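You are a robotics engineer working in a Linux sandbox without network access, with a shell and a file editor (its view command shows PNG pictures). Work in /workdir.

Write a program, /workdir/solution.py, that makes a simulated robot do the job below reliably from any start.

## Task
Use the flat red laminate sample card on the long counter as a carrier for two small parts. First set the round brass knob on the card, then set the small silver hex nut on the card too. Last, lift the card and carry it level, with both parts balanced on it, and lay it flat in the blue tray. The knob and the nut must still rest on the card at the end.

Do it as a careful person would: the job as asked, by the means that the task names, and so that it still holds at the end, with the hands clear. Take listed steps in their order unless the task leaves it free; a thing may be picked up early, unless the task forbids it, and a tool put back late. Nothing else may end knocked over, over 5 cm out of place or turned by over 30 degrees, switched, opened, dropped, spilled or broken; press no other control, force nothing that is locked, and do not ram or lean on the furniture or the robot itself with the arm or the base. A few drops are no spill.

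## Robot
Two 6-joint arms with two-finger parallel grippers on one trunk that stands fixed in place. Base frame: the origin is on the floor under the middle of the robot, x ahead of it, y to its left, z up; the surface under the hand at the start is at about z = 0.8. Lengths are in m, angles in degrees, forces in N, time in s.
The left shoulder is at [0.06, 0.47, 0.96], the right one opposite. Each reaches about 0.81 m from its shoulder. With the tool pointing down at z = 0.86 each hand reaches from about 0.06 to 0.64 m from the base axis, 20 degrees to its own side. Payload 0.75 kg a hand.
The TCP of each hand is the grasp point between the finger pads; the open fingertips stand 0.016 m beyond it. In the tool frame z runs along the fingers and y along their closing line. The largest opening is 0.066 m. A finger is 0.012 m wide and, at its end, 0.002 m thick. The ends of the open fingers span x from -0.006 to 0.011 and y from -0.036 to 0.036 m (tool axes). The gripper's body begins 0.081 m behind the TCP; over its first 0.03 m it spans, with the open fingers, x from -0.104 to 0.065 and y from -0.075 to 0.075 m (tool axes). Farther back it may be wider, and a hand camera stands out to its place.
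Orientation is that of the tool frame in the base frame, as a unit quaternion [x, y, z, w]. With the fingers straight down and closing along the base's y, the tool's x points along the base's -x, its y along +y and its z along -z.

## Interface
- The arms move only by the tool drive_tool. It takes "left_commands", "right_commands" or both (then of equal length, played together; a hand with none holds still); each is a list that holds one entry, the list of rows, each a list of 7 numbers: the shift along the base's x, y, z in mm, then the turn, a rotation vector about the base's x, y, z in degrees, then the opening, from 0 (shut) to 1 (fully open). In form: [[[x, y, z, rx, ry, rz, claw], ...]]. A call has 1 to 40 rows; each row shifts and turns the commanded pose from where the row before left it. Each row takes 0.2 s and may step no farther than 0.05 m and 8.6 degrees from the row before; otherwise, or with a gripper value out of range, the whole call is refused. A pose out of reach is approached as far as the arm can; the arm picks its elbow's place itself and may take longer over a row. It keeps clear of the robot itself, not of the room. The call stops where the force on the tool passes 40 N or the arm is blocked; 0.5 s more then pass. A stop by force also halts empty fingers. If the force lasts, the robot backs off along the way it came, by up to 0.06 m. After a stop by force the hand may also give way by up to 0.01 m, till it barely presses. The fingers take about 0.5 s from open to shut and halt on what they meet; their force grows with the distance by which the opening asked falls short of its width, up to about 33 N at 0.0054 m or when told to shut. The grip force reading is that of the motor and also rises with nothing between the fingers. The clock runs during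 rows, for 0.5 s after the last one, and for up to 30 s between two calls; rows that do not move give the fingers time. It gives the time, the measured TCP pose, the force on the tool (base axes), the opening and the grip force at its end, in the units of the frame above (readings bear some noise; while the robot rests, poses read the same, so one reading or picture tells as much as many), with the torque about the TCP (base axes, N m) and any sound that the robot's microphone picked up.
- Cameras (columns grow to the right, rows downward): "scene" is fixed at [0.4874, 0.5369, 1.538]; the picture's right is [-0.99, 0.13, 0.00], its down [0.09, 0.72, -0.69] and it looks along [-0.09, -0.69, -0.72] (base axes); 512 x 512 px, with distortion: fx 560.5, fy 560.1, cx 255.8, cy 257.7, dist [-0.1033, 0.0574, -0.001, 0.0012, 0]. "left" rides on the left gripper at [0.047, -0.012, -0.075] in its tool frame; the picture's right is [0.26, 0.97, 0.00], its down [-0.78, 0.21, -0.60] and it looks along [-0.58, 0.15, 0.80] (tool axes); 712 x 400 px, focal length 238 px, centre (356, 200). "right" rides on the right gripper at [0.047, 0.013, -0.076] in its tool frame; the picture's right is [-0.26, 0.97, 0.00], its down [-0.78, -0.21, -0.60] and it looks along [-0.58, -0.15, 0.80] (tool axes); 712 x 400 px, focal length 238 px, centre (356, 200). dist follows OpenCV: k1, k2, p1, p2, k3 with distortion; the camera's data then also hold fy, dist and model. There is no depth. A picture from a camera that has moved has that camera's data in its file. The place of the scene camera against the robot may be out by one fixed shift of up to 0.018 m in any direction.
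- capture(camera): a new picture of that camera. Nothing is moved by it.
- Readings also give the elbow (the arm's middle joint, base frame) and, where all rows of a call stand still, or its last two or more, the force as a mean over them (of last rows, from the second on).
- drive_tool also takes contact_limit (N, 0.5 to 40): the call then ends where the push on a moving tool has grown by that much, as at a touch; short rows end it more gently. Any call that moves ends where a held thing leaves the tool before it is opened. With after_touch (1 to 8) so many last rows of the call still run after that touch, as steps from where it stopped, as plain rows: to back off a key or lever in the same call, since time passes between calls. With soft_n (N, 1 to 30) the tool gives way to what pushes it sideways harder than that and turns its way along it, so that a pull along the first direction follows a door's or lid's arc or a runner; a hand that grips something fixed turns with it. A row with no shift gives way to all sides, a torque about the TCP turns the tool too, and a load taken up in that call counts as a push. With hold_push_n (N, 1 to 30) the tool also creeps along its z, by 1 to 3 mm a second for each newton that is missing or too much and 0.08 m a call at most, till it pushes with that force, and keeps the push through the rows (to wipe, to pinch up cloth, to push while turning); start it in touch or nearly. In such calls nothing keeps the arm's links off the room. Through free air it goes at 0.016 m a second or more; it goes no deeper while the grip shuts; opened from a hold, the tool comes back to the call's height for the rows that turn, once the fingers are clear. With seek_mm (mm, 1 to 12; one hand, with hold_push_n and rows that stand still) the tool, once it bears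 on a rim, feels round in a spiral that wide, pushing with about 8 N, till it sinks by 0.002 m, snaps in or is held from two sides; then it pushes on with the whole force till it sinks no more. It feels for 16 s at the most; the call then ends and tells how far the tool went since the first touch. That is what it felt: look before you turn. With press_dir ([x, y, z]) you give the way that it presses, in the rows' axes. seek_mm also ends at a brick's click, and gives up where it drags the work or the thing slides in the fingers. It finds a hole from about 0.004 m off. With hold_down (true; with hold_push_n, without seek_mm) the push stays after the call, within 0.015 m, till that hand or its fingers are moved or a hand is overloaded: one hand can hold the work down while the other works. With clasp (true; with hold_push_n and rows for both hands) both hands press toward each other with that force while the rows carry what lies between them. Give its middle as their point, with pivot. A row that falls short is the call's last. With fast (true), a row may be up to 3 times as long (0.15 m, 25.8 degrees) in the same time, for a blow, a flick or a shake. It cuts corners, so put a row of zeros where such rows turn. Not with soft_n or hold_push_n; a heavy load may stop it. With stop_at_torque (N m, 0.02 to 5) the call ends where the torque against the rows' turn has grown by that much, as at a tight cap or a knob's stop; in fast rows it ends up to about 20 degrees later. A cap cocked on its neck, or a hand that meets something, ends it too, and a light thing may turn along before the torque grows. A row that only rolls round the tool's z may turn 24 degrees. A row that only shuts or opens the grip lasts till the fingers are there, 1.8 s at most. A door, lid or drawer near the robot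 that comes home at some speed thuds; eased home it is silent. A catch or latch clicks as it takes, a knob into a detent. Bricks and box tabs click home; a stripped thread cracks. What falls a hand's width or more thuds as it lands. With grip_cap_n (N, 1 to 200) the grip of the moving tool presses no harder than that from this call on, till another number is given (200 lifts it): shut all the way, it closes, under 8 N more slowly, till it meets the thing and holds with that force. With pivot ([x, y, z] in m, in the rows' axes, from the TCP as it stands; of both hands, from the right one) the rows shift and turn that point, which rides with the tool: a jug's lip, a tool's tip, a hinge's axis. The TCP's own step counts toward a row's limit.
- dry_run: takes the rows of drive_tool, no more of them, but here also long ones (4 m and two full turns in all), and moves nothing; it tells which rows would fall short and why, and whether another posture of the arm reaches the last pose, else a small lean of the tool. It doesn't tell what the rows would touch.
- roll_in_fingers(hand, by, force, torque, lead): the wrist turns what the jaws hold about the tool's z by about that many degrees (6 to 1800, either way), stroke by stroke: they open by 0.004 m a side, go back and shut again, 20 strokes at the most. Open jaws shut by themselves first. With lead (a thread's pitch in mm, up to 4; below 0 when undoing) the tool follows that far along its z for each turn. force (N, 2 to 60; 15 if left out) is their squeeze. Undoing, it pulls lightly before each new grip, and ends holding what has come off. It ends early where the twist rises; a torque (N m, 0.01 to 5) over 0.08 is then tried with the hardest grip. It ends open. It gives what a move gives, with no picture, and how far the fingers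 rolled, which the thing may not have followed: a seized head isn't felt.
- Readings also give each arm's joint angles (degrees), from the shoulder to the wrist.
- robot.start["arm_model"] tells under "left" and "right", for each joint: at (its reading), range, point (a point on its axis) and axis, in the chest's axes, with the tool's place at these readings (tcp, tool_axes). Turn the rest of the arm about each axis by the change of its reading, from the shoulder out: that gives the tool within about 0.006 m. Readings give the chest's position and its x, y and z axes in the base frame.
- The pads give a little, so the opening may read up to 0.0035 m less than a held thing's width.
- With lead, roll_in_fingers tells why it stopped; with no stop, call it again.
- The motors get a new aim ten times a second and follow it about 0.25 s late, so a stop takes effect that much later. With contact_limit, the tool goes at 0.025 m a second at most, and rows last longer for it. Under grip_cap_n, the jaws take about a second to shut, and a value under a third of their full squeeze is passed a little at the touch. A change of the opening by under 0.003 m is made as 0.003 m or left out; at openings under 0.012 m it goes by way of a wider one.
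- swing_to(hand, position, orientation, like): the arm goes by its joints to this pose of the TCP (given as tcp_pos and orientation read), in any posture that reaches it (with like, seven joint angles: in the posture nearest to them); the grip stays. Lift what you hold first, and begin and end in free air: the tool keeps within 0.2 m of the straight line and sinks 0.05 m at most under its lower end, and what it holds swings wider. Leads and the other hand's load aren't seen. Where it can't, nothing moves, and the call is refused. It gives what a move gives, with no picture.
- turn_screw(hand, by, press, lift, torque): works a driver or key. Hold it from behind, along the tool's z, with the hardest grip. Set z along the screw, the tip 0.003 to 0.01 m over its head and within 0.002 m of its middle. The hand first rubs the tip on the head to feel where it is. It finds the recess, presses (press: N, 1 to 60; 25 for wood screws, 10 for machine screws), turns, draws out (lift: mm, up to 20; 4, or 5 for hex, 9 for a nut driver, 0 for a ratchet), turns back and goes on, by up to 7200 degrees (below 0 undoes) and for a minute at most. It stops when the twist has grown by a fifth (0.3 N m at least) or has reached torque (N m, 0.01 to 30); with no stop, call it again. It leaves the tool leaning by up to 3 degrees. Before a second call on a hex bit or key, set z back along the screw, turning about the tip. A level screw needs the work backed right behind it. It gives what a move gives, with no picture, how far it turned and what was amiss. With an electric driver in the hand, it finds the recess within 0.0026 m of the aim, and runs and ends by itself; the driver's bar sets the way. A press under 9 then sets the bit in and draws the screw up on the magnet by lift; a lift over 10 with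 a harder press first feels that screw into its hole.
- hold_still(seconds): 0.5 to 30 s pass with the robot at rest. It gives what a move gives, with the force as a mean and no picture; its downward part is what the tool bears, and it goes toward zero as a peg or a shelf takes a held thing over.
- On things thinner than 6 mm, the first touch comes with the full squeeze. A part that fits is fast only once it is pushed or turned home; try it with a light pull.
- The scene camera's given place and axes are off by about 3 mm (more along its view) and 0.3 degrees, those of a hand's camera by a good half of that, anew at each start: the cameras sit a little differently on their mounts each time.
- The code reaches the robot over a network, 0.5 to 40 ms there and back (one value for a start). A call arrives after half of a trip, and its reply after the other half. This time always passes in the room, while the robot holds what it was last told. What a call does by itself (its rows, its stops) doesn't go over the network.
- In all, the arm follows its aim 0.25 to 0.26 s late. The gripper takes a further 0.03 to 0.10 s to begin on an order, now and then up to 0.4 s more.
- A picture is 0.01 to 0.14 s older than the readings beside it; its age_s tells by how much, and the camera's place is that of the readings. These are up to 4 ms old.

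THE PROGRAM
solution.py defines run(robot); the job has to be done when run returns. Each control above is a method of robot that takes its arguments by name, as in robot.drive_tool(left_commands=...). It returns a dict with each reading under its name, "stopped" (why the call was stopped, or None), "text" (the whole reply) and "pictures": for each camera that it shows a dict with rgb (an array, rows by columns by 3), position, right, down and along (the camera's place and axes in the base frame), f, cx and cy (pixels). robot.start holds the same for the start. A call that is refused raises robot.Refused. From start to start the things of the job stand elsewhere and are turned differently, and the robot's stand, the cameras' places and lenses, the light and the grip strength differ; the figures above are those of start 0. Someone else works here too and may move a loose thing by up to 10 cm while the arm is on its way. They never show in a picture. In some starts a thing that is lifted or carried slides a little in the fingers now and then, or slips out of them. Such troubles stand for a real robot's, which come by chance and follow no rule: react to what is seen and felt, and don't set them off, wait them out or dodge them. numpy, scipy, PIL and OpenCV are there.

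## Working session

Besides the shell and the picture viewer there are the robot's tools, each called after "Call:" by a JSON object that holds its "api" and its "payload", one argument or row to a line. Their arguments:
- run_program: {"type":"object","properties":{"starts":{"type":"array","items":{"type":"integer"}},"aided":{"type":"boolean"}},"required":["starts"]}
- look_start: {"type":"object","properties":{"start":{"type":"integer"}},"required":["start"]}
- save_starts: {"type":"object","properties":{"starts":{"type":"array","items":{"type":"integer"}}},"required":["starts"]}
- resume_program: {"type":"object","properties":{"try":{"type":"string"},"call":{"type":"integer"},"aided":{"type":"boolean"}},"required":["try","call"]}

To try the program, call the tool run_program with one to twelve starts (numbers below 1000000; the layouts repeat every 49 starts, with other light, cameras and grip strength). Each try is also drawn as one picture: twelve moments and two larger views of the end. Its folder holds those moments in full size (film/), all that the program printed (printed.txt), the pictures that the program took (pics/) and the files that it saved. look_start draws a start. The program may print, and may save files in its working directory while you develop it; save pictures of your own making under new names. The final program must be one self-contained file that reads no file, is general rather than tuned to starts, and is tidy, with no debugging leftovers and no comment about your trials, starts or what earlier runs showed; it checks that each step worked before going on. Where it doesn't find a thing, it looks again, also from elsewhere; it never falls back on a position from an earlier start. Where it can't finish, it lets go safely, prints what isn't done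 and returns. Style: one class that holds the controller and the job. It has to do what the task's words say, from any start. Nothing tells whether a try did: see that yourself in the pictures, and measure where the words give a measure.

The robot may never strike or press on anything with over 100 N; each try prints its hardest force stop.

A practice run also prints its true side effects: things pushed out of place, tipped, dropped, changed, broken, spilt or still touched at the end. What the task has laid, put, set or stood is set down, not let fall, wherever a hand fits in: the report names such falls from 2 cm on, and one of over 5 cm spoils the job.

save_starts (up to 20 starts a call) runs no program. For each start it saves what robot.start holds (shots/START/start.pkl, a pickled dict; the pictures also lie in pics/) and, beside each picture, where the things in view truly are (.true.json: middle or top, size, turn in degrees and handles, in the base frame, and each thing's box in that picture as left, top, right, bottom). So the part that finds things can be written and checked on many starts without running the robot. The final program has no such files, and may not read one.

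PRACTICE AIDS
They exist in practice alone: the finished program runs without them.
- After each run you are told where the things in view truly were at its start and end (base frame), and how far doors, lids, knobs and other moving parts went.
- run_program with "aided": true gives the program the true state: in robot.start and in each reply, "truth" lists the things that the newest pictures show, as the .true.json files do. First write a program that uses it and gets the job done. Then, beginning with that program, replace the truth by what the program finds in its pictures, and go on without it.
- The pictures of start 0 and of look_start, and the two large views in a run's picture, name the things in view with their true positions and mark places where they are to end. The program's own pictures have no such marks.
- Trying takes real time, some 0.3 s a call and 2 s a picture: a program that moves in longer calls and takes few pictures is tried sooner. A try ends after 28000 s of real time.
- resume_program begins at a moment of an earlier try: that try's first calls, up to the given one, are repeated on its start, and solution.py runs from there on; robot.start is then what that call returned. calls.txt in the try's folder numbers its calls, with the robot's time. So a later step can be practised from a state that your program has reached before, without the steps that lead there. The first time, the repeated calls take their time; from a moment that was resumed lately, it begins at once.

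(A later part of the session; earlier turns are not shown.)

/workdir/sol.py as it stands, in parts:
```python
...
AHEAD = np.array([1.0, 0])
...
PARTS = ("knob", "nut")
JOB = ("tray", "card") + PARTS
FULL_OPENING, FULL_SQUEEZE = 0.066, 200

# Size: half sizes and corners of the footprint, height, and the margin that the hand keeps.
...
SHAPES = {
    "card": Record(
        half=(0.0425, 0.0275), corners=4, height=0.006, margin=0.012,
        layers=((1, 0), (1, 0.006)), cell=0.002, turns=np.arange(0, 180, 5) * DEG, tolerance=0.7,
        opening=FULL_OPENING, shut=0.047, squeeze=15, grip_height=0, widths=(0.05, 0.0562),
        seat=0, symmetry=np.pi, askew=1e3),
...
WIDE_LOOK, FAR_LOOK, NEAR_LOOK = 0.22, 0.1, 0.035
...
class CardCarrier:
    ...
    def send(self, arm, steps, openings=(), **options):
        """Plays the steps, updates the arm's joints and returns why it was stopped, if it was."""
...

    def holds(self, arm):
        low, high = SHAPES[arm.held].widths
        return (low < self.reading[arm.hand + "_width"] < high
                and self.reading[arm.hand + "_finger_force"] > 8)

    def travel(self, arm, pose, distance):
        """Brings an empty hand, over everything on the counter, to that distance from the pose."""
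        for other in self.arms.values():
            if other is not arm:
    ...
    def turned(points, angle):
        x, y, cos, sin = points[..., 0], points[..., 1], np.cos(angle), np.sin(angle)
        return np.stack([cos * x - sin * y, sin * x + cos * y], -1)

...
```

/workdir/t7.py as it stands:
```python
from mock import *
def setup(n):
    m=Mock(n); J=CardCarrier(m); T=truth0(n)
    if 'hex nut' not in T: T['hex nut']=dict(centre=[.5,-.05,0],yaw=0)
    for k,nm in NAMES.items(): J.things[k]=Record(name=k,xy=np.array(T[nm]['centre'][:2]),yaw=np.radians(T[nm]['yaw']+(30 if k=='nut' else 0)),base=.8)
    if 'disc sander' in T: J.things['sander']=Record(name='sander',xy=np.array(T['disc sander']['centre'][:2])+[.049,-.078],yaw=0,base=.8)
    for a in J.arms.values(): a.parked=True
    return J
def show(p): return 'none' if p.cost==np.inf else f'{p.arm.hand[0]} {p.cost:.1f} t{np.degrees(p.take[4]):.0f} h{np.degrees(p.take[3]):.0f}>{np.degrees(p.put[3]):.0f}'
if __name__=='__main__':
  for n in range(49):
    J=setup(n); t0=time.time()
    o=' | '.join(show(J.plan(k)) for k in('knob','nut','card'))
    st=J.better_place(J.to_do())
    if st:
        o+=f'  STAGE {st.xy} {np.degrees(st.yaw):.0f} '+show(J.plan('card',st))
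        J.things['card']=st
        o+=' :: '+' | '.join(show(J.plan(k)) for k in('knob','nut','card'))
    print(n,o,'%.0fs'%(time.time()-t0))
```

```bash
cd /workdir && sed -n 420,800p sol.py
```

```text
            pixels = self.project(lens, points - shift)
            along = pixels[:, -1:] - pixels[:, :1]
            normals = along[..., ::-1] * [1, -1] / np.linalg.norm(along, axis=-1, keepdims=True)
            steps = np.arange(-reach, reach + 0.1, 0.25)
            lines = pixels[:, :, None] + steps[:, None] * normals[:, :, None]
            levels = self.sample(view.level, lines.reshape(-1, len(steps), 2))
            contrast = np.abs(levels[:, 4:] - levels[:, :-4])
            found = pixels + steps[2 + contrast.argmax(1)].reshape(6, -1, 1) * normals
            clear = contrast.max(1) > 0.15

            def misfit(state):
                errors = (self.project(lens, points - state) - found) * normals
                return errors.sum(-1).ravel()[clear]

            shift = self.solve(misfit, shift, np.zeros(3), np.eye(3) / 0.002 ** 2, reach / 3)[0]
        return shift

    # ---------------------------------------------------------------- finding things

    @staticmethod
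    def footprint(name):
        shape = SHAPES[name]
        if shape.corners == 4:
            return np.array([[1, 1], [-1, 1], [-1, -1], [1, -1]]) * shape.half
        angles = np.arange(shape.corners) * 2 * np.pi / shape.corners
        return np.c_[np.cos(angles), np.sin(angles)] * shape.half

    @staticmethod
    def turned(points, angle):
        x, y, cos, sin = points[..., 0], points[..., 1], np.cos(angle), np.sin(angle)
        return np.stack([cos * x - sin * y, sin * x + cos * y], -1)

    def local(self, thing, points):
        return self.turned(points - thing.xy, -thing.yaw)

    def inset(self, thing, points):
        """How far these places lie inside the thing's footprint; negative outside it."""
        shape, local = SHAPES[thing.name], self.local(thing, points)
        if shape.corners == 4:
            return (shape.half - np.abs(local)).min(-1)
        return shape.half[0] - np.linalg.norm(local, axis=-1)

    def support(self, name, xy):
        """The height of what a thing lies on at this place."""
        card, tray = self.things.get("card"), self.things.get("tray")
        if name in PARTS and card and self.inset(card, xy) > 0:
            return card.base + SHAPES["card"].height
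        if name in PARTS + ("card",) and tray and self.inset(tray, xy) > 0:
            return COUNTER + TRAY_FLOOR
        return COUNTER

    @staticmethod
    def evidence(view, name):
        """1 where the picture shows the thing's colour, -1 where it shows a surface under it."""
        under = ["counter"] + ["tray"] * (name != "tray") + ["card"] * (name in PARTS)
        bare = np.any([view.masks[surface] for surface in under], 0)
        return np.where(view.masks.get(name, False), 1.0, -1.0 * bare)

    def outline(self, thing, place):
        """Points of the thing's visible body when it lies at place, which is x, y and yaw."""
        flat = self.turned(self.footprint(thing.name), place[2])
        return np.vstack([np.c_[place[:2] + scale * flat, np.full(len(flat), thing.base + height)]
                          for scale, height in SHAPES[thing.name].layers])

    def silhouette_scores(self, view, guess, grid):
        """For each yaw, how well the thing's colour fills its silhouette and ends around it."""
        shape = SHAPES[guess.name]
        evidence = self.sample(self.evidence(view, guess.name), self.project(view, grid))
        margin = 0.4 * min(shape.half) / shape.cell
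        for yaw in shape.turns:
            rays = self.outline(guess, np.r_[guess.xy, yaw]) - view.position
            shadow = view.position + rays * (grid[0, 0, 2] - view.position[2]) / rays[:, 2:]
            corners = (shadow[:, :2] - guess.xy) / shape.cell
            size = int(np.abs(corners).max() + margin + 2)
            outside = np.ones((2 * size + 1, 2 * size + 1), np.uint8)
            cv2.fillConvexPoly(outside, cv2.convexHull(np.int32(16 * (corners + size))), 0, shift=4)
            gap = cv2.distanceTransform(outside, cv2.DIST_L2, 3)
            inside, band = gap == 0, (gap > 0.2 * margin) & (gap < margin)
            kernel = inside / inside.sum() - band / band.sum()
            yield yaw, cv2.filter2D(evidence, -1, kernel, borderType=cv2.BORDER_CONSTANT)

    def ring_scores(self, view, grid):
        """How much each place looks like a dark hole in an even, grey ring on a bare surface."""
        layers = np.dstack([np.log(view.rgb[..., 1] + 4), view.warmth, -self.evidence(view, "nut")])
        top = cv2.GaussianBlur(self.sample(layers, self.project(view, grid)), (0, 0), 0.9)
        compass = self.turned(AHEAD, np.arange(8) * np.pi / 4) / SHAPES["nut"].cell
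        ring, band = (np.array([np.roll(top, np.int32(np.round(radius * way)), (0, 1))
                                for way in compass]) for radius in (0.0059, 0.014))
        level, warmth, _ = np.moveaxis(ring.mean(0), -1, 0)
        around = np.median(band[..., :2], 0)
        score = (np.minimum((ring[..., 0].min(0) - top[..., 0]) / 0.7, 1)
                 + np.minimum(np.abs(around[..., 1] - warmth) / 0.24, 0.5) + band[..., 2].mean(0)
                 - 3 * np.maximum(ring[..., 0].std(0) - 0.1, 0)
                 - 2 * np.maximum(around[..., 0] - level - 0.7, 0)
                 - 2 * np.maximum(np.abs(warmth + 0.2) - 0.25, 0))
        yield 0, cv2.GaussianBlur(score, (0, 0), 0.5) - 1.3

    def hexagon_yaw(self, view, nut):
        """Where the nut's corners point, from how its colour ends around its top."""
        angles = np.arange(72) * 5 * DEG
        spokes = np.multiply.outer(np.linspace(0.006, 0.011, 11), self.turned(AHEAD, angles))
        points = np.dstack([nut.xy + spokes, np.full((11, 72), nut.base + SHAPES["nut"].height)])
        colours = self.sample(view.rgb, self.project(view, points))
        unlike = np.linalg.norm(colours - np.median(colours[0], 0), axis=-1)
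        reach = -(unlike / (unlike[-3:].mean(0) + 5)).clip(0, 1).sum(0)
        return np.angle(reach @ np.exp(6j * angles)) / 6

    def search(self, view, name, centre, radius, pull):
        """The best match for the thing in a top view; pull favours places near the centre."""
        shape = SHAPES[name]
        thing = Record(name=name, xy=centre, base=self.support(name, centre) if pull else COUNTER,
                       score=-np.inf)
        ticks = np.arange(-radius, radius, shape.cell)
        grid = self.plane(centre[0] + ticks, centre[1] + ticks,
                          thing.base + np.mean(shape.layers, 0)[1])
        bias = (-pull * np.minimum(np.linalg.norm(grid[..., :2] - centre, axis=-1), 0.1)
                - 2 * (np.abs(grid[..., 0] - 0.53) > 0.29))
        for mirage in self.mirages:
            if mirage.name == name and not view.arm:
                bias -= 0.4 * (np.linalg.norm(grid[..., :2] - mirage.xy, axis=-1) < 0.025)
        for yaw, score in (self.ring_scores(view, grid) if name == "nut"
                           else self.silhouette_scores(view, Record(**vars(thing)), grid)):
            peak = np.unravel_index((score + bias).argmax(), score.shape)
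            if score[peak] + bias[peak] > thing.score:
                thing.xy, thing.yaw, thing.score = grid[peak][:2], yaw, score[peak] + bias[peak]
        thing.base = self.support(name, thing.xy)
        return thing

    def edges(self, view, thing, place, reach):
        """Looks for the thing's edge across its expected silhouette. Returns, for each edge
        found, the mix of outline points that it belongs to, its pixel and its normal."""
        pixels = self.project(view, self.outline(thing, place))
        hull = cv2.convexHull(np.float32(pixels), returnPoints=False).ravel()
        sides = pixels[np.roll(hull, -1)] - pixels[hull]
        lengths = np.linalg.norm(sides, axis=1)
        along = np.interp(np.linspace(0, lengths.sum(), EDGE_SAMPLES, endpoint=False),
                          np.r_[0, np.cumsum(lengths)], np.arange(len(hull) + 1))
        side, share, unit = along.astype(int), along[:, None] % 1, np.eye(len(pixels))
        mix = unit[hull[side]] * (1 - share) + unit[np.roll(hull, -1)[side]] * share
        normals = (sides[:, ::-1] * [1, -1] / lengths[:, None])[side]
        steps = np.linspace(-reach, reach, 25)
        lines = (mix @ pixels)[:, None] + steps[:, None] * normals[:, None]
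        colour = self.sample(view.rgb, lines)
        if thing.name != "nut":
            colour /= colour.sum(-1, keepdims=True) + 12
        inner, outer = colour[:, :3].mean(1), colour[:, -3:].mean(1)
        contrast = np.linalg.norm(inner - outer, axis=1) + 1e-6
        if thing.name == "nut":
            valid = 2 * np.linalg.norm(inner - np.median(inner, 0), axis=1) + 8 < contrast
        else:
            kind = self.sample(self.evidence(view, thing.name), lines)
            valid = (kind[:, :3].mean(1) > 0.6) & (kind[:, -3:].mean(1) < -0.6)
        scale = (inner - outer) / contrast[:, None] ** 2
        cover = np.einsum("psc,pc->ps", colour - outer[:, None], scale)
        offsets = (cover.clip(-0.2, 1.2) - 0.5).sum(1) * (steps[1] - steps[0])
        return mix[valid], (mix @ pixels + offsets[:, None] * normals)[valid], normals[valid]

    def refine(self, view, thing):
        """Fits the thing's silhouette and returns whether it fits. A hand's camera sees from it
        how high and how level it truly is, so that arm's joint zeros are fitted along."""
        arm = view.arm
        if thing.name == "nut":
            thing.yaw = self.hexagon_yaw(view, thing)
        prior = np.r_[thing.xy, thing.yaw, 0, arm.zeros if arm else []]
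        information = np.diag(1 / np.array([0.03, 0.03, 0.3, 0.35]) ** 2)
        if arm:
            information = block_diag(information, np.linalg.inv(arm.spread))
        size = min(SHAPES[thing.name].half) * view.focal[0] / np.linalg.norm(
            view.position - np.r_[thing.xy, thing.base])
        state, cover = prior, 0
        for share in (0.25, 0.2, 0.1, 0, 0):
            reach = max(share * size, min(4, 0.25 * size), 2)
            mix, found, normals = self.edges(view, thing, state[:3], reach)
            if len(mix) < 12:
                break

            def misfit(trial):
                if arm:
                    self.aim(view, trial[4:])
                expected = mix @ self.project(view, self.outline(thing, trial[:3]))
                return ((expected - found) * normals).sum(1) + trial[3]

            tolerance = max(SHAPES[thing.name].tolerance, share * size / 2)
            state, total, errors = self.solve(misfit, state, prior, information, tolerance)
            cover = np.sum(np.abs(errors) < tolerance) / EDGE_SAMPLES
        fits = cover > 0.2
        if fits:
            thing.xy, thing.yaw = state[:2], state[2]
            if arm:
                arm.zeros, arm.spread = state[4:], np.linalg.inv(total)[4:, 4:]
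        if arm:
            self.aim(view, arm.zeros)
        return fits

    def confirm(self, view, thing):
        """Whether a match is the thing. The scene camera shows too little of a part's edge."""
        too_small = not view.arm and thing.name in PARTS
        return too_small or self.refine(view, thing) or thing.score > 1.1

    def find(self, view, name):
        """Looks for the thing in a view, near its known place or else anywhere, and notes it."""
        known = self.things.get(name)
        if known:
            thing = self.search(view, name, known.xy, 0.14 + 1.5 * SHAPES[name].half[0], 1)
        else:
            thing = self.search(view, name, np.array([0.5, -0.1]), 0.52, 0)
        if thing.score < 0.6 or not self.confirm(view, thing):
            return None
        if known:
            turn = self.wrapped(thing.yaw - known.yaw, np.pi)
            self.things.update(self.relocated(name, np.r_[known.xy, known.base, 0],
                                              np.r_[thing.xy, thing.base, turn]))
        self.things[name] = thing
        return thing

    # ---------------------------------------------------------------- looking around

    def survey(self):
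        """Finds all things anew: with the scene camera, then with the hands for any it misses."""
        for arm in self.arms.values():
            self.park(arm)
        view = self.look("scene")
        self.things = {name: thing for name, thing in self.things.items() if name not in JOB}
        missing = [name for name in JOB if not self.find(view, name)]
        for hand, x, y in SWEEP:
            if missing:
                arm = self.arms[hand]
                self.travel(arm, self.facing(arm, np.array([x, y])), 0.17)
                view = self.look(hand)
                missing = [name for name in missing if not self.find(view, name)]
        if missing:
            raise RuntimeError(f"the {missing[0]} is nowhere to be seen")

    def find_sander(self):
        """Looks down on the left arm's part of the counter for the sander's high disc."""
        arm, middle = self.arms["left"], np.array([0.38, 0.34])
        self.travel(arm, self.facing(arm, middle), 0.3)
        sander = self.search(self.look("left"), "sander", middle, 0.3, 0)
        if sander.score > 0.6:
            self.things["sander"] = sander
        self.park(arm)

    def facing(self, arm, xy):
        """A comfortable pose from which to look at a place on the counter."""
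        away = xy - arm.shoulder[:2]
        tilt = np.interp(np.linalg.norm(away), [0.45, 0.7], [0, 35 * DEG])
        return np.r_[xy, COUNTER, np.arctan2(away[1], away[0]), tilt]

    def align_scene(self, arm, heading, tilt):
        """Shifts the scene camera so that it sees the tray where this hand sees it."""
        for _ in range(3):
            before = self.things["tray"].xy
            centre = before - self.turned(0.015 * AHEAD, heading)
            self.travel(arm, np.r_[centre, COUNTER, heading, tilt], WIDE_LOOK)
            near = self.find(self.look(arm.hand), "tray")
            self.park(arm)
            far = self.find(self.look("scene"), "tray")
            if near and far and np.linalg.norm(far.xy - before) < 0.015:
                self.scene_shift += near.xy - far.xy
                self.things["tray"] = near
                return

    def nearest_arm(self, xy):
        return min(self.arms.values(), key=lambda arm: np.linalg.norm(arm.shoulder[:2] - xy))

    def spot(self, arm, name):
        """Measures the thing with the hand's camera; returns the view and how far it had moved."""
        before, view = self.things[name].xy, self.look(arm.hand)
        if not self.find(view, name):
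            self.mirages.append(self.things[name])
            raise RuntimeError(f"the {name} is not where it was")
        return view, np.linalg.norm(self.things[name].xy - before)

    def inspect(self, arm, heading, tilt):
        """Looks at the whole card: where it is, which end is plain and what rests on it.
        If a part that should be there is not to be seen, it looks from another side."""
        for attempt in range(4):
            card = self.things["card"]
            self.travel(arm, np.r_[card.xy, card.base, heading, tilt], FAR_LOOK)
            self.set_fingers(arm, FULL_OPENING)
            view, moved = self.spot(arm, "card")
            if moved > 0.02:
                continue
            card, missing = self.things["card"], []
            top = self.plane(np.linspace(-0.04, 0.04, 20), np.linspace(-0.025, 0.025, 12), 0)
            top = np.dstack([card.xy + self.turned(top, card.yaw), top[..., 2] + card.base + 0.006])
            red = self.sample(view.masks["card"], self.project(view, top)).mean(0)
            self.plain_end = card.yaw + (np.pi if red[:10].sum() > red[10:].sum() else 0)
            for name in PARTS:
                part = self.search(view, name, card.xy, 0.07, 0.1)
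                if part.score > SHAPES[name].certain and self.confirm(view, part):
                    self.things[name] = part
                elif self.inset(card, self.things[name].xy) > 0:
                    missing.append(name)
            if not missing:
                return
            heading, tilt = self.facing(arm, card.xy)[3:] + [(-1) ** attempt * 35 * DEG, 0]
        raise RuntimeError("the card does not bear what it should")

    # ---------------------------------------------------------------- planning

    def on_card(self, name):
        """Whether the part rests well on the card. With the nut there, a little may hang over."""
        card = self.things["card"]
        share = 0.7 if self.inset(card, self.things["nut"].xy) > 0 else 0.95
        return self.inset(card, self.things[name].xy) > share * SHAPES[name].half[0]

    def in_tray(self):
        card = self.things["card"]
        corners = card.xy + self.turned(self.footprint("card"), card.yaw)
        return self.inset(self.things["tray"], corners).min() > 0

    def load(self, name):
        """The parts that ride on this thing."""
        return [part for part in PARTS if name == "card" and self.on_card(part)]

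    def grips(self, name):
        """Rows of x, y, z and cost: where the pads may go. The card is taken under the centre
        of mass of all that it bears; an empty one also by its ends, to gain reach."""
        thing, load = self.things[name], self.load(name)
        moment = sum(WEIGHTS[part] * self.local(thing, self.things[part].xy)[0] for part in load)
        middle = moment / sum(WEIGHTS[part] for part in load + [name])
        offsets = (0, -0.028, 0.028) if name == "card" and not load else (0,)
        return np.array([[*thing.xy + self.turned((middle + offset) * AHEAD, thing.yaw),
                          thing.base, 60 * abs(offset)] for offset in offsets])

    def destinations(self, name, stage=None):
        """Rows of x, y, z and cost: the places where the thing is to be set down."""
        card, tray = self.things["card"], self.things["tray"]
        if stage:
            return np.array([[*stage.xy, stage.base, 0]])
        if name == "card":
            return np.array([[*tray.xy + self.turned(along * AHEAD, tray.yaw),
                              COUNTER + TRAY_FLOOR, 20 * abs(along)]
                             for along in (0, -0.025, 0.025, -0.045, 0.045)])
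        half, other = SHAPES[name].half[0], self.things[PARTS[name == "knob"]]
        limit = np.array(SHAPES["card"].half) - half - 0.005
        slots = self.plane(*np.linspace(-limit, limit, 21).T, 0)[..., :2].reshape(-1, 2)
        slots = card.xy + self.turned(slots, card.yaw)
        plain_end = self.plain_end + self.wrapped(card.yaw - self.plain_end, np.pi)
        liked = card.xy + self.turned(SLOTS[name] * AHEAD, plain_end)
        crowding = np.maximum(0.013 + half + self.inset(other, slots), 0)
        best = (np.linalg.norm(slots - liked, axis=1) + 6 * crowding).argmin()
        height = card.base + SHAPES["card"].height + SHAPES[name].grip_height
        return np.array([[*slots[best], height, 0]])

    def hand_points(self, poses, opening):
        """Points on the outside of the hand, for each of these poses."""
        finger = FINGER_BACK + [0, opening / 2, 0]
        position, turn = self.tool_frame(poses)
        hand = np.vstack([finger, finger * [1, -1, 1], BODY])
        return position[:, None] + hand @ turn.transpose(0, 2, 1)

    def room(self, points, ignored, extra=0):
        """How far each set of points keeps from the things: 1 is enough, 0 is touching."""
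        room = np.full(points.shape[:-1], np.inf)
        for name, thing in self.things.items():
            if name not in ignored:
                inset = self.inset(thing, points[..., :2])
                beside = np.abs(inset - 0.003) - 0.003 if name == "tray" else -inset
                above = points[..., 2] - thing.base - SHAPES[name].height
                room = np.minimum(room, np.maximum(beside / (SHAPES[name].margin + extra),
                                                   above / HEADROOM))
        return room.min(-1)

    def options(self, arm, places, headings, tilts, opening, ignored):
        """All hand poses at these places, tilt by tilt, and how awkward each of them is."""
        poses = np.array([[*place[:3], self.heading(arm, heading), tilt, place[3]]
                          for tilt in tilts for place in places for heading in headings])
        poses, cost = poses[:, :5], poses[:, 5]
        position, turn = self.tool_frame(poses)
        wrist = position - WRIST * turn[..., 2] - arm.shoulder
        reach, bearing = np.linalg.norm(wrist, axis=1), np.arctan2(wrist[:, 1], wrist[:, 0])
        slope = np.arcsin(wrist[:, 2] / reach) - np.arccos(np.minimum(
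            (reach ** 2 + FOREARM ** 2 - UPPER_ARM ** 2) / (2 * reach * FOREARM), 1))
        forearm = np.c_[self.turned(np.outer(np.cos(slope), AHEAD), bearing), np.sin(slope)]
        bend = np.arccos((forearm * turn[..., 2]).sum(1))
        twist = np.abs(poses[:, 3] - bearing)
        room = self.room(self.hand_points(poses, opening), ignored)
        strains = np.maximum(0, [
            (reach - EASY_REACH) / 0.04, (reach - LONG_REACH) / 0.006, poses[:, 4] / (47 * DEG),
```

```bash
cd /workdir && sed -n 800,1200p sol.py
```

```text
            (reach - EASY_REACH) / 0.04, (reach - LONG_REACH) / 0.006, poses[:, 4] / (47 * DEG),
            (poses[:, 4] - 40 * DEG) / (8 * DEG), twist / (165 * DEG),
            (35 * DEG - bend) / (12 * DEG), (1 - room) / 0.6, (0.35 - room) / 0.1])
        cost = cost + (strains ** 2).sum(0)
        cost[(reach > FULL_REACH) | (twist > 115 * DEG) | (room < 0.05)] = np.inf
        return poses.reshape(len(tilts), -1, 5), cost.reshape(len(tilts), -1)

    def put_options(self, arm, name, stage, headings, tilts):
        if stage:
            headings = [stage.yaw, stage.yaw + np.pi]
        return self.options(arm, self.destinations(name, stage), headings, tilts,
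                            SHAPES[name].widths[1] + 0.009, [name, "card"] + self.load(name))

    def plan(self, name, stage=None, like=None):
        """The easiest way for one hand to take the thing and set it down with the same tilt.
        Given an earlier plan, it keeps that arm and changes as little as it can."""
        thing, shape = self.things[name], SHAPES[name]
        askew = shape.askew * self.wrapped(HEADINGS, shape.symmetry) ** 2
        headings, askew = thing.yaw + shape.seat + HEADINGS[askew < 5], askew[askew < 5]
        ignored = [name] + ["card"] * int(self.inset(self.things["card"], thing.xy) > 0)
        grips, best = self.grips(name), Record(cost=np.inf)
        for arm in [like.arm] if like else self.arms.values():
            takes, take_cost = self.options(arm, grips, headings, TILTS, shape.opening, ignored)
            takes[..., 2] += shape.grip_height
            take_cost += np.tile(askew, len(grips))
            if like:
                take_cost += np.abs(takes - like.take) @ [5, 5, 0, 1, 2]
            for failed in self.setbacks:
                if failed.name == name and failed.arm is arm:
                    apart = np.abs(takes - failed.take)
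                    take_cost += (apart[..., :2].max(-1) < 0.04) * (0.5 + 2 * (apart[..., 3] < 0.4))
            puts, put_cost = self.put_options(arm, name, stage, HEADINGS, TILTS)
            cost = (take_cost[:, :, None] + put_cost[:, None]
                    + 0.1 * (takes[:, :, None, 3] - puts[:, None, :, 3]) ** 2)
            tilt, take, put = np.unravel_index(cost.argmin(), cost.shape)
            if cost.min() < min(best.cost, 40):
                best = Record(cost=cost.min(), name=name, stage=stage, arm=arm,
                              take=takes[tilt, take], put=puts[tilt, put])
        return best

    def better_place(self, names):
        """The card as it would lie at a free place from which the job is easier, if there is one.
        A card that lacks a part does not stay in the tray."""
        card = self.things["card"]
        best, least = None, sum(self.plan(name).cost for name in names) - 3
        if card.base > COUNTER and names != ["card"]:
            least = np.inf
        riders = self.load("card")
        if any(self.inset(card, self.things[name].xy) > -0.01 for name in names[:-1]):
            return None
        others = [thing for name, thing in self.things.items() if name not in ["card"] + riders]
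        for xy in STAGES:
            if least < 1 or max(self.inset(thing, xy) for thing in others) > -0.08:
                continue
            way = np.linspace(card.xy, xy, 20)
            passes_over = max(self.inset(thing, way).max() for thing in others) > -0.04
            for yaw in HEADINGS[:12:2]:
                stage = Record(name="card", xy=xy, yaw=yaw, base=COUNTER)
                cost = self.plan("card", stage).cost + 2 * passes_over
                if cost < least:
                    things, start = self.things, [*card.xy, card.base, card.yaw]
                    self.things = {**things, **self.relocated("card", start, [*xy, COUNTER, yaw])}
                    cost += sum(self.plan(name).cost for name in names)
                    self.things = things
                if cost < least:
                    best, least = stage, cost
        return best

    def relocated(self, name, start, end):
        """The thing and its load as they lie once a grip on it has gone from start to end."""
        turn, things = end[3] - start[3], [self.things[key] for key in [name] + self.load(name)]
        return {thing.name: Record(name=thing.name, yaw=thing.yaw + turn,
                                   xy=end[:2] + self.turned(thing.xy - start[:2], turn),
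                                   base=thing.base + end[2] - start[2]) for thing in things}

    # ---------------------------------------------------------------- handling

    def take(self, plan):
        """Homes in on the thing, shuts the fingers on it and checks that they hold it.
        Returns the plan as it then stands, or None if the thing is out of this arm's reach."""
        arm, name, shape = plan.arm, plan.name, SHAPES[plan.name]
        distance = NEAR_LOOK if name == "card" else FAR_LOOK
        for _ in range(10):
            self.attempt = plan
            if distance:
                self.travel(arm, plan.take, distance)
                self.set_fingers(arm, shape.opening)
            else:
                self.touch_down(arm, plan.take - shape.grip_height * UP)
                if shape.grip_height:
                    grip = arm.goal + shape.grip_height * UP
                    self.move(arm, grip + 0.008 * UP, pace=0.008)
                    self.move(arm, grip, pace=0.003)
            moved = self.spot(arm, name)[1]
            plan = self.plan(name, plan.stage, plan)
            if plan.cost == np.inf:
                return None
            if not distance:
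                miss = plan.take - self.hand_pose(arm)
                miss[:2] = self.turned(miss[:2], -plan.take[3])
                if np.all(np.abs(miss[:3]) < [0.0035, 0.005, 0.004]):
                    break
                self.move(arm, arm.goal + 0.02 * UP, pace=0.006)
            turn = np.abs(plan.take[3:] - arm.goal[3:]).max()
            near = distance <= NEAR_LOOK and turn < 8 * DEG and moved < 0.008
            distance = FAR_LOOK if moved > 0.03 else 0 if near else NEAR_LOOK
        else:
            raise RuntimeError(f"the fingers do not get around the {name}")
        plan.take[3:] = arm.goal[3:]
        plan.put[4] = arm.goal[4]
        self.set_fingers(arm, *np.arange(shape.opening, shape.widths[0], -0.004), shape.shut,
                         squeeze=shape.squeeze)
        arm.held, arm.grip, arm.refuge = name, plan.take, plan.take
        if not self.holds(arm):
            raise RuntimeError(f"the fingers missed the {name}")
        self.attempt = None
        return plan

    def lowest_height(self, arm, pose):
        """How low the hand and what it holds can pass at this pose."""
        shape, thing = SHAPES[arm.held], self.relocated(arm.held, arm.grip, pose)[arm.held]
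        rim = thing.xy + self.turned(self.footprint(arm.held), thing.yaw)
        rim = np.vstack([rim, (rim + np.roll(rim, 1, 0)) / 2])
        pose = np.r_[pose[:2], shape.grip_height, pose[3:]]
        points = np.vstack([self.hand_points(pose[None], shape.widths[1])[0],
                            np.c_[rim, np.zeros(len(rim))]])
        heights = np.arange(SKIM, CRUISE, 0.002)
        room = self.room(points + heights[:, None, None] * UP[:3],
                         [arm.held] + self.load(arm.held), 0.01)
        enough = np.clip(room[heights < COUNTER + 0.07].max(), 0.4, 0.99)
        return heights[np.argmax(room >= enough)] + shape.grip_height

    def carry(self, arm, pose):
        """Lifts the held thing and carries it in one smooth move till it is above the pose,
        low over the counter and over all that is in the way."""
        count = int(np.linalg.norm((pose - arm.goal) * [1, 1, 0, 0.2, 0]) / 0.018) + 2
        way = np.linspace(arm.goal, pose, count)
        heights = np.array([self.lowest_height(arm, stop) for stop in way])
        apart = np.abs(np.arange(count) - np.arange(count)[:, None])
        way[:, 2] = (heights - 0.016 * apart).max(1)
        if way[0, 2] > arm.goal[2] + 0.003:
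            self.move(arm, way[0], pace=0.008)
        self.move(arm, *way[1:], pace=0.025)

    def retarget(self, plan, pose):
        """Looks at the place where the held thing is to go; returns the pose for it now."""
        arm, name = plan.arm, plan.name
        if name == "card":
            self.find(self.look("scene"), "tray")
        elif not self.find(self.look(arm.hand), "card"):
            self.find(self.look("scene"), "card")
        poses, costs = self.put_options(arm, name, plan.stage, pose[3] + HEADINGS, [pose[4]])
        costs = costs[0] + np.abs(poses[0] - pose) @ [20, 20, 0, 1, 0]
        if costs.min() > 40:
            raise RuntimeError(f"the {arm.hand} arm cannot set the {name} down at its place")
        return poses[0, costs.argmin()]

    def deliver(self, plan):
        """Carries the held thing to its place, minding that the place may have moved."""
        arm, pose = plan.arm, plan.put
        if plan.name == "card":
            pose = self.retarget(plan, pose)
        for _ in range(6):
            self.carry(arm, pose)
            pose = self.retarget(plan, pose)
            if np.linalg.norm((pose - arm.goal) * [1, 1, 0, 0.1, 0]) < 0.008:
                return pose
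        raise RuntimeError(f"the {plan.name} does not get to its place")

    def release(self, arm):
        """Opens the fingers a little and draws them up and away."""
        arm.held = None
        self.set_fingers(arm, min(self.reading[arm.hand + "_width"] + 0.012, FULL_OPENING))
        self.move(arm, arm.goal + 0.03 * UP, pace=0.005)
        self.rise(arm)

    def transfer(self, name, stage=None):
        """Takes the thing and sets it down where it belongs, or the card at a staging place.
        Returns early if a closer look shows that the step has to be planned anew."""
        names, first = self.to_do(), self.plan(name, stage)
        if first.cost == np.inf:
            raise RuntimeError(f"no arm can move the {name}")
        if name == "card" and not stage:
            self.align_scene(first.arm, *first.put[3:])
        self.inspect(first.arm, *(first.take if name == "card" else first.put)[3:])
        plan = self.plan(name, stage, first)
        if self.to_do() != names or plan.cost > first.cost + 8:
            return
        plan = self.take(plan)
        if plan:
            pose = self.deliver(plan)
            self.touch_down(plan.arm, pose)
            self.release(plan.arm)
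            self.things.update(self.relocated(name, plan.take, pose))

    # ---------------------------------------------------------------- the job

    def to_do(self):
        """The things that still have to be moved, in their order."""
        return [name for name in PARTS if not self.on_card(name)] + ["card"]

    def advance(self):
        """Does the next step; returns True once the whole job is seen to be done."""
        card = self.things["card"]
        if self.to_do() == ["card"] and self.in_tray():
            arm = self.nearest_arm(card.xy)
            self.inspect(arm, *(self.facing(arm, card.xy) if arm.parked else arm.goal)[3:])
            return self.to_do() == ["card"] and self.in_tray()
        names = self.to_do()
        stage = self.better_place(names)
        self.transfer("card" if stage else names[0], stage)
        return False

    def let_go(self):
        """Puts back whatever a hand still holds or, failing that, sets it down where it is."""
        for arm in self.arms.values():
            if arm.held and self.holds(arm):
                rest = self.support(arm.held, arm.goal[:2]) + SHAPES[arm.held].grip_height
                pose, arm.refuge = arm.refuge, np.r_[arm.goal[:2], rest, arm.goal[3:]]
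                self.carry(arm, pose)
                self.touch_down(arm, pose)
            if arm.held:
                self.release(arm)

    def recover(self):
        """Frees the hands and finds out anew how things stand."""
        self.let_go()
        self.survey()
        if self.mapped:
            arm = self.nearest_arm(self.things["card"].xy)
            self.inspect(arm, *self.facing(arm, self.things["card"].xy)[3:])
        else:
            arm = self.nearest_arm(self.things["tray"].xy)
            self.align_scene(arm, *self.facing(arm, self.things["tray"].xy)[3:])
            for name in ("card",) + PARTS:
                self.things[name].xy = self.things[name].xy + self.scene_shift
            self.find_sander()
            self.mapped = True

    def report(self):
        """Prints what is not done."""
        known = all(name in self.things for name in JOB)
        for name in PARTS:
            if not (known and self.on_card(name)):
                print(f"Not done: the {name} is not seen resting on the card.")
        print("Not done: the loaded card is not seen lying in the tray.")

    def work(self):
        done, failures = False, 0
        for _ in range(ROUNDS):
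            try:
                if failures or not self.mapped:
                    self.recover()
                done, failures = self.advance(), 0
            except (RuntimeError, self.robot.Refused) as trouble:
                print(f"Looking again: {trouble}.")
                self.setbacks += [self.attempt] if self.attempt else []
                failures += 1
            self.attempt = None
            if done or failures == FAILURES_IN_A_ROW:
                break
        try:
            self.let_go()
            for arm in self.arms.values():
                self.park(arm)
        except (RuntimeError, self.robot.Refused) as trouble:
            print(f"The hands could not be cleared: {trouble}.")
        if done:
            print("Done: the card lies in the tray with the knob and the nut on it.")
        else:
            self.report()


def run(robot):
    CardCarrier(robot).work()
```

```bash
cd /workdir && cat dev.py && ls runs | tail -20 && ls runs/023_start128 runs/023_start128/pics | head -60 && head -30 runs/023_start128/trace.txt
```

```text
# ======== development wrapper (never part of the final program) ========
import pickle, traceback
np.set_printoptions(precision=1, suppress=True, linewidth=220)
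_N = {'card': 'laminate sample', 'knob': 'cabinet knob', 'nut': 'hex nut', 'tray': 'parts tray', 'sander': 'disc sander'}
_T = []
def _p(*a): _T.append(' '.join(map(str, a)))
_print = print
def print(*a): _p(*a); _print(*a)
class _Rec:
    def __init__(s, r): s.r = r; s.start = r.start; s.Refused = r.Refused; s.log = []; s.n = 0; s.T = {}; s.up(r.start)
    def up(s, r):
        for t in r.get('truth') or []: s.T[t['name']] = t
    def drive_tool(s, **k):
        r = s.r.drive_tool(**k); s.n += 1; s.up(r); s.log.append(('drive', s.n, k, r))
        if r['stopped']: print('   STOP', s.n, r['stopped'][:90])
        return r
    def capture(s, **k):
        r = s.r.capture(**k); s.n += 1; s.up(r); s.log.append(('cap', s.n, k, dict(r, T=dict(s.T)))); return r
class Dev(CardCarrier):
    def tr(s, names=('card', 'knob', 'nut')):
        return ' '.join(f"{k}{np.array(t['centre'])*1000}y{t['yaw']:.0f}t{t['tilt']}" for k in names for t in [s.robot.T.get(_N[k])] if t)
    def move(s, arm, *poses, pace=0.03, free=True):
        pose = poses[-1]
        try: super().move(arm, *poses, pace=pace, free=free)
        finally:
            e = s.hand_pose(arm) - pose; r = s.reading
            s.robot.log.append(('move', s.robot.n, arm.hand, dict(pose=pose.copy(), err=e, free=free, held=arm.held, zeros=arm.zeros.copy(), trail=arm.trail.copy(), pace=pace)))
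            _p(f"  {s.robot.n} t{r['clock']:.0f} {arm.hand[0]} {'go' if free else 'tc'} {pose[:3]*1000}{np.degrees(pose[3:])} e{e[:3]*1000}{np.degrees(e[3:])} F{np.array(r[arm.hand+'_ft_force'])} w{r[arm.hand+'_width']*1000:.1f}", s.tr([arm.held]) if arm.held else '')
    def search(s, view, name, *a):
        th = super().search(view, name, *a); t = s.robot.T.get(_N[name])
        c = t and np.array(t['centre'][:2]) + (name == 'sander') * np.array([.049, -.078])
        _p(f"  {s.robot.n} search {view.arm.hand[0] if view.arm else 's'} {name} {th.xy*1000} s{th.score:.2f}", f"err{(th.xy-c)*1000}" if t else '')
        return th
    def refine(s, view, th):
        ok = super().refine(view, th); t = s.robot.T.get(_N[th.name])
        _p(f"  {s.robot.n} see {view.arm.hand[0] if view.arm else 's'} {th.name} ok={ok} {th.xy*1000} y{np.degrees(th.yaw):.0f} b{th.base:.3f} s{th.score:.2f}", f"err{(th.xy-t['centre'][:2])*1000}" if t else '', f"z{np.degrees(view.arm.zeros)}" if view.arm else '')
        return ok
    def transfer(s, name, stage=None):
        _p('TRANSFER', name, stage, s.tr()); _print('T', name, '(stage)' * bool(stage), end='; '); super().transfer(name, stage); _p('  after', s.tr())
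    def touch_down(s, arm, pose):
        h = super().touch_down(arm, pose); _p(f'  TOUCH {h*1000:.1f}', s.tr()); return h
    def take(s, plan):
        _p(f'TAKE {plan.name} {plan.arm.hand} cost {plan.cost:.1f}')
        try: return super().take(plan)
        finally: _p(f"  GRIP w{s.reading[plan.arm.hand+'_width']*1000:.1f} f{s.reading[plan.arm.hand+'_finger_force']}", s.tr())
def run(robot):
    r = _Rec(robot)
    try: Dev(r).work()
    except Exception: print(traceback.format_exc())
    pickle.dump((r.start, r.log), open('log.pkl', 'wb'))
    open('trace.txt', 'w').write('\n'.join(_T) + '\n')
022_start110
022_start112
022_start117
022_start121
022_start123
023_start124
023_start125
023_start126
023_start127
023_start128
023_start129
023_start130
023_start131
023_start132
023_start133
023_start134
023_start135
024_start3
024_start34
024_start4
runs/023_start128:
calls.txt
film
film.png
log.pkl
pics
printed.txt
solution.py
trace.txt

runs/023_start128/pics:
000_left.json
000_left.png
000_right.json
000_right.png
000_scene.json
000_scene.png
004_scene.json
004_scene.png
007_right.json
007_right.png
009_scene.json
009_scene.png
011_left.json
011_left.png
016_left.json
016_left.png
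022_left.json
022_left.png
025_left.json
025_left.png
038_left.json
038_left.png
043_left.json
043_left.png
063_right.json
063_right.png
069_right.json
069_right.png
071_right.json
071_right.png
082_right.json
082_right.png
087_right.json
087_right.png
102_right.json
102_right.png
105_scene.json
105_scene.png
109_right.json
109_right.png
112_right.json
112_right.png
122_right.json
122_right.png
124_scene.json
124_scene.png
127_scene.json
127_scene.png
141_right.json
  1 t3 l go [ 120.  220. 1020.][-70.   0.] e[ 0.9  1.3 -0.4][ 0.4 -0.4] F[  3.2 -11.1   2.4] w66.0 
  2 t6 r go [ 120. -220. 1020.][70.  0.] e[ 0.   0.8 -2. ][-0.2 -0.1] F[ 4.6 12.9  6.8] w66.0 
  3 search s tray [ 568. -264.] s1.90 err[  5. -17.]
  3 see s tray ok=True [ 567.1 -264.6] y6 b0.800 s1.90 err[  4.1 -17.6] 
  3 search s card [396. -88.] s1.74 err[ -1. -15.]
  3 see s card ok=True [396.8 -85.6] y-1 b0.800 s1.74 err[ -0.2 -12.6] 
  3 search s knob [355.  73.] s1.53 err[ -3. -14.]
  3 search s nut [476.  16.] s1.20 err[  0. -12.]
  4 t12 r go [ 554.8 -269.6 1026.8][22.1 13.6] e[-0.1 -0.3 -1.6][-0.1 -0.4] F[-24.1  -9.3 -12. ] w66.0 
  5 search r tray [ 564.1 -259.6] s1.10 err[  1.1 -12.6]
  5 see r tray ok=True [ 570.8 -235.6] y9 b0.800 s1.10 err[ 7.8 11.4] z[-0.3 -0.1 -0.1  3.1 -1.6  0.3]
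  6 t16 r go [ 120. -220. 1020.][70.  0.] e[-0.2 -0.2  0.6][0.1 0.1] F[ 4.5 12.7  3.4] w66.0 
  7 search s tray [ 567.8 -262.6] s1.91 err[  4.8 -15.6]
  7 see s tray ok=True [ 567.2 -264.6] y6 b0.800 s1.91 err[  4.2 -17.6] 
  8 t21 l go [ 449.5  311.8 1100. ][-22.1   0. ] e[ 0.1 -1.  -1.6][-0.2 -0.1] F[-16.6   6.4 -11.1] w66.0 
  9 search l sander [412. 320.] s1.12 err[-10.  12.]
  10 t24 l go [ 120.  220. 1020.][-70.   0.] e[ 0.5 -0.2 -0.1][0.2 0.3] F[ 2.9 -8.8  3.7] w66.0 
TRANSFER knob None card[397. -73. 803.]y179t0 knob[358.  87. 813.]y56t0 nut[476.  28. 803.]y105t0
  11 t27 l go [395.1 -47.4 950. ][-60.  20.] e[ 0.8 -1.  -2.2][-0.1 -0.6] F[-11.2  16.3  -3.7] w66.0 
  12 t29 l go [395.1 -47.4 902.5][-60.  20.] e[-0.1  0.5 -2.4][-0.1  0.3] F[ 2.4 -2.3  5.5] w66.0 
  13 search l card [400.7 -68.4] s1.52 err[3.7 4.6]
  13 see l card ok=True [395.1 -75.5] y178 b0.800 s1.52 err[-1.9 -2.5] z[-0.1 -0.3 -0.1  1.6 -0.   0.2]
  13 search l knob [377.6 -64.5] s0.33 err[  19.6 -151.5]
  13 search l nut [364.1 -60.5] s-0.13 err[-111.9  -88.5]
TAKE knob left cost 0.9
  14 t30 l go [393.3 -44.3 950. ][-60.  20.] e[ 0.1 -0.1  3.5][0.  0.3] F[ 1.1 -0.2 -7.3] w66.0 
  15 t32 l go [358.6 112.7 950. ][-90.  20.] e[ 1.  -1.   1.6][0.1 0.2] F[ 10.9 -11.8  -1.5] w66.0 
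  16 t33 l go [358.6 112.7 917. ][-90.  20.] e[ 0.7  1.  -1.4][-0.   0.1] F[ 1.1 -0.6  5.5] w66.0 
  18 search l knob [356.6  81.9] s1.74 err[-1.4 -5.1]
  18 see l knob ok=True [356.6  83.6] y1 b0.800 s1.74 err[-1.4 -3.4] z[-0.1 -0.3 -0.1  1.4 -0.   0.2]
```

```bash
cd /workdir && grep -h "see [lr] tray" runs/023_*/trace.txt | sed 's/z\[.*//' ; grep -h "sander" runs/023_*/trace.txt runs/022_*/trace.txt
```

```text
  5 see r tray ok=True [ 391.6 -193.5] y1 b0.800 s0.99 err[3.6 5.5] 
  128 see r tray ok=True [ 400.2 -204.6] y2 b0.800 s1.16 err[12.2 -5.6] 
  5 see r tray ok=True [ 490.6 -232.3] y73 b0.800 s0.96 err[-1.4  0.7] 
  85 see r tray ok=True [ 494.4 -236.3] y73 b0.800 s1.11 err[ 2.4 -3.3] 
  234 see r tray ok=True [ 497.2 -232.3] y73 b0.800 s1.16 err[ 1.2 -2.3] 
  5 see r tray ok=True [ 514.8 -403.1] y5 b0.800 s1.05 err[-3.2 -0.1] 
  87 see r tray ok=True [ 512.3 -399. ] y4 b0.800 s1.09 err[-5.7  4. ] 
  5 see r tray ok=True [ 417.  -161.1] y13 b0.800 s1.12 err[3.  5.9] 
  86 see l tray ok=True [ 419.9 -175. ] y14 b0.800 s1.22 err[ 5.9 -8. ] 
  5 see r tray ok=True [ 570.8 -235.6] y9 b0.800 s1.10 err[ 7.8 11.4] 
  84 see r tray ok=True [ 566.3 -236.3] y9 b0.800 s1.07 err[ 3.3 10.7] 
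  5 see r tray ok=True [ 463.8 -355.4] y81 b0.800 s1.06 err[ 6.8 -5.4] 
  88 see r tray ok=True [ 466.8 -350.9] y81 b0.800 s1.19 err[ 9.8 -0.9] 
  5 see r tray ok=True [ 525.9 -302.3] y49 b0.800 s1.08 err[ 6.9 -3.3] 
  85 see r tray ok=True [ 526.4 -289. ] y47 b0.800 s1.43 err[ 7.4 10. ] 
  5 see r tray ok=True [ 455.6 -288.3] y130 b0.800 s1.22 err[0.6 4.7] 
  174 see r tray ok=True [ 455.1 -282.9] y131 b0.800 s1.26 err[ 0.1 10.1] 
  5 see r tray ok=True [ 407.4 -355.5] y101 b0.800 s1.06 err[0.4 4.5] 
  87 see r tray ok=True [ 405.8 -364.3] y101 b0.800 s1.17 err[-1.2 -4.3] 
  5 see r tray ok=True [ 533.9 -290.9] y168 b0.800 s1.01 err[6.9 7.1] 
  115 see r tray ok=True [ 538.9 -294.8] y169 b0.800 s1.25 err[11.9  3.2] 
  5 see r tray ok=True [ 578.4 -326.4] y110 b0.800 s1.32 err[-0.6  3.6] 
  96 see r tray ok=True [ 572.1 -329.9] y110 b0.800 s1.15 err[-6.9  0.1] 
  5 see r tray ok=True [ 423.5 -236.3] y166 b0.800 s1.07 err[ 6.5 -7.3] 
  116 see r tray ok=True [ 423.5 -235.3] y166 b0.800 s1.12 err[ 6.5 -6.3] 
  9 search l sander [404. 304.] s1.04 err[-18.  -4.]
  9 search l sander [460. 380.] s1.55 err[-12.  22.]
  9 search l sander [412. 260.] s1.23 err[-10.   2.]
  9 search l sander [464. 448.] s1.50 err[ -8. -10.]
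  9 search l sander [412. 320.] s1.12 err[-10.  12.]
  9 search l sander [400. 320.] s1.13 err[-22.  12.]
  9 search l sander [412. 312.] s1.21 err[-10.   4.]
  9 search l sander [420. 320.] s1.25 err[-2. 12.]
  9 search l sander [400. 316.] s1.11 err[-22.   8.]
  9 search l sander [472. 312.] s1.65 err[0. 4.]
  9 search l sander [468. 296.] s1.65 err[ -4. -12.]
  9 search l sander [456. 360.] s1.45 err[-16.   2.]
  9 search l sander [472. 332.] s1.64 err[ 0. 24.]
  12 search l sander [408. 360.] s1.06 err[-14.   2.]
  9 search l sander [464. 316.] s1.53 err[-8.  8.]
  9 search l sander [408. 324.] s1.11 err[-14.  16.]
  16 search l sander [412. 268.] s1.24 err[-10.  10.]
  9 search l sander [464. 472.] s1.41 err[-8. 14.]
  9 search l sander [460. 476.] s1.53 err[-12.  18.]
```

```bash
cd /workdir && python - <<'E'
import re
s=open('sol.py').read()
old='''    def holds(self, arm):
        low, high = SHAPES[arm.held].widths
        return (low < self.reading[arm.hand + "_width"] < high
                and self.reading[arm.hand + "_finger_force"] > 8)
'''
new='''    def holds(self, arm):
        """Whether the fingers press on a thing of the right width. A slack grip is read twice."""
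        low, high = SHAPES[arm.held].widths
        if self.reading[arm.hand + "_finger_force"] < FIRM_GRIP:
            self.send(arm, np.zeros((3, 6)))
        return (low < self.reading[arm.hand + "_width"] < high
                and self.reading[arm.hand + "_finger_force"] >= FIRM_GRIP)
'''
assert old in s; s=s.replace(old,new)
old='FULL_OPENING, FULL_SQUEEZE = 0.066, 200\n'
assert old in s; s=s.replace(old,'FULL_OPENING, FULL_SQUEEZE, FIRM_GRIP = 0.066, 200, 8\n')
old='''            self.travel(arm, np.r_[card.xy, card.base, heading, tilt], FAR_LOOK)
'''
new='''            centre = card.xy - self.turned(0.025 * AHEAD, heading)
            self.travel(arm, np.r_[centre, card.base, heading, tilt], FAR_LOOK)
'''
assert old in s; s=s.replace(old,new)
old='centre = before - self.turned(0.015 * AHEAD, heading)'
assert old in s; s=s.replace(old,'centre = before - self.turned(0.07 * AHEAD, heading)')
old='''        under = ["counter"] + ["tray"] * (name != "tray") + ["card"] * (name in PARTS)
        bare = np.any([view.masks[surface] for surface in under], 0)
'''
new='''        under = ["counter"] + ["tray"] * (name != "tray") + ["card"] * (name in PARTS)
        bare = np.any([view.masks[surface] for surface in under + ["knob"] * (name == "nut")], 0)
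'''
assert old in s; s=s.replace(old,new)
s=s.replace('''"""1 where the picture shows the thing's colour, -1 where it shows a surface under it."""''','''"""1 where the picture shows the thing's colour, -1 where it shows what lies around it."""''')
open('sol.py','w').write(s)
E
awk 'length>100' sol.py; cat replay.py | head -60; cat mock.py | head -80
```

```text
import json,cv2,numpy as np,pickle
from mock import *
def pic(path):
    d=json.load(open(path+'.json')); d['rgb']=cv2.imread(path+'.png')[...,::-1].copy(); return d
def robot_for(run,n0=0):
    m=Mock(n0)
    for c in ('scene','left','right'):
        p=pic(f'{run}/pics/000_{c}')
        if c=='scene': m.start['pictures'][c]=p
    return m
import pickle,glob,json,numpy as np,cv2,importlib,sys,time
import sol
from sol import *
np.set_printoptions(precision=2,suppress=True,linewidth=200)
NAMES={'card':'laminate sample','knob':'cabinet knob','nut':'hex nut','tray':'parts tray'}
class Mock:
    def __init__(s,n): s.start=pickle.load(open(f'shots/{n}/start.pkl','rb')); s.pic=None
    def capture(s,camera): return {'pictures':{camera:s.pic or s.start['pictures'][camera]}}
def truth0(n):
    T={}
    for c in ['scene','left','right']:
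        for t in json.load(open(f'shots/{n}/pics/000_{c}.true.json'))['things']: T.setdefault(t['name'],t)
    return T
def err(th,t):
    per={'card':180,'tray':180,'nut':60,'knob':1e-9}[th.name]
    return (th.xy-t['centre'][:2])*1000,(np.degrees(th.yaw)-t['yaw']+per/2)%per-per/2
```

```bash
cd /workdir && sed -i 's/arm, middle = self.arms\["left"\], np.array(\[0.38, 0.34\])/arm, middle = self.arms["left"], np.array([0.34, 0.36])/' sol.py && grep -n "middle = self.arms" sol.py && cp sol.py sol_v8.py && cat sol.py dev.py > solution.py && python -c "import solution" && (timeout 550 python t7.py > t7_v8.txt; tail -5 t7_v8.txt; diff t7_v7.txt t7_v8.txt | head)
```

```text
658:        arm, middle = self.arms["left"], np.array([0.34, 0.36])
44 r 0.2 t15 h51>45 | l 1.2 t30 h-26>-15 | r 0.6 t20 h71>90 0s
45 l 1.1 t20 h35>-60 | r 0.4 t20 h60>75 | r 0.1 t0 h76>45 0s
46 l 0.6 t20 h-9>-60 | l 1.0 t30 h-26>-60 | r 0.4 t0 h126>60 0s
47 l 0.1 t10 h-44>-60 | l 3.9 t45 h-63>-15 | r 0.0 t0 h34>30 8s
48 l 4.4 t45 h26>-45 | r 0.6 t25 h37>30 | r 2.0 t30 h-21>60  STAGE [ 0.38 -0.12] 0 r 1.8 t30 h-21>0 :: l 1.8 t35 h41>-60 | r 0.2 t10 h37>45 | r 0.1 t0 h0>15 2s
13c13
< 12 l 1.1 t30 h-34>-15 | r 5.6 t45 h6>15 | r 0.4 t15 h24>45 9s
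---
> 12 l 1.1 t30 h-34>-15 | r 5.6 t45 h6>15 | r 0.4 t15 h24>45 11s
16c16
< 15 l 0.7 t25 h-5>-45 | l 1.3 t30 h-93>-45 | r 4.5 t35 h-7>60  STAGE [0.38 0.03] 30 l 1.7 t30 h-7>30 :: l 0.0 t5 h-50>-60 | l 0.0 t5 h-33>-45 | r 0.3 t15 h30>30 4s
---
> 15 l 0.7 t25 h-5>-45 | l 1.3 t30 h-93>-45 | r 4.5 t35 h-7>60  STAGE [0.38 0.03] 30 l 1.7 t30 h-7>30 :: l 0.0 t5 h-50>-60 | l 0.0 t5 h-33>-45 | r 0.3 t15 h30>30 5s
18,19c18,19
< 17 l 1.6 t35 h-4>-60 | l 2.4 t40 h-42>-30 | r 0.1 t5 h79>45 8s
```

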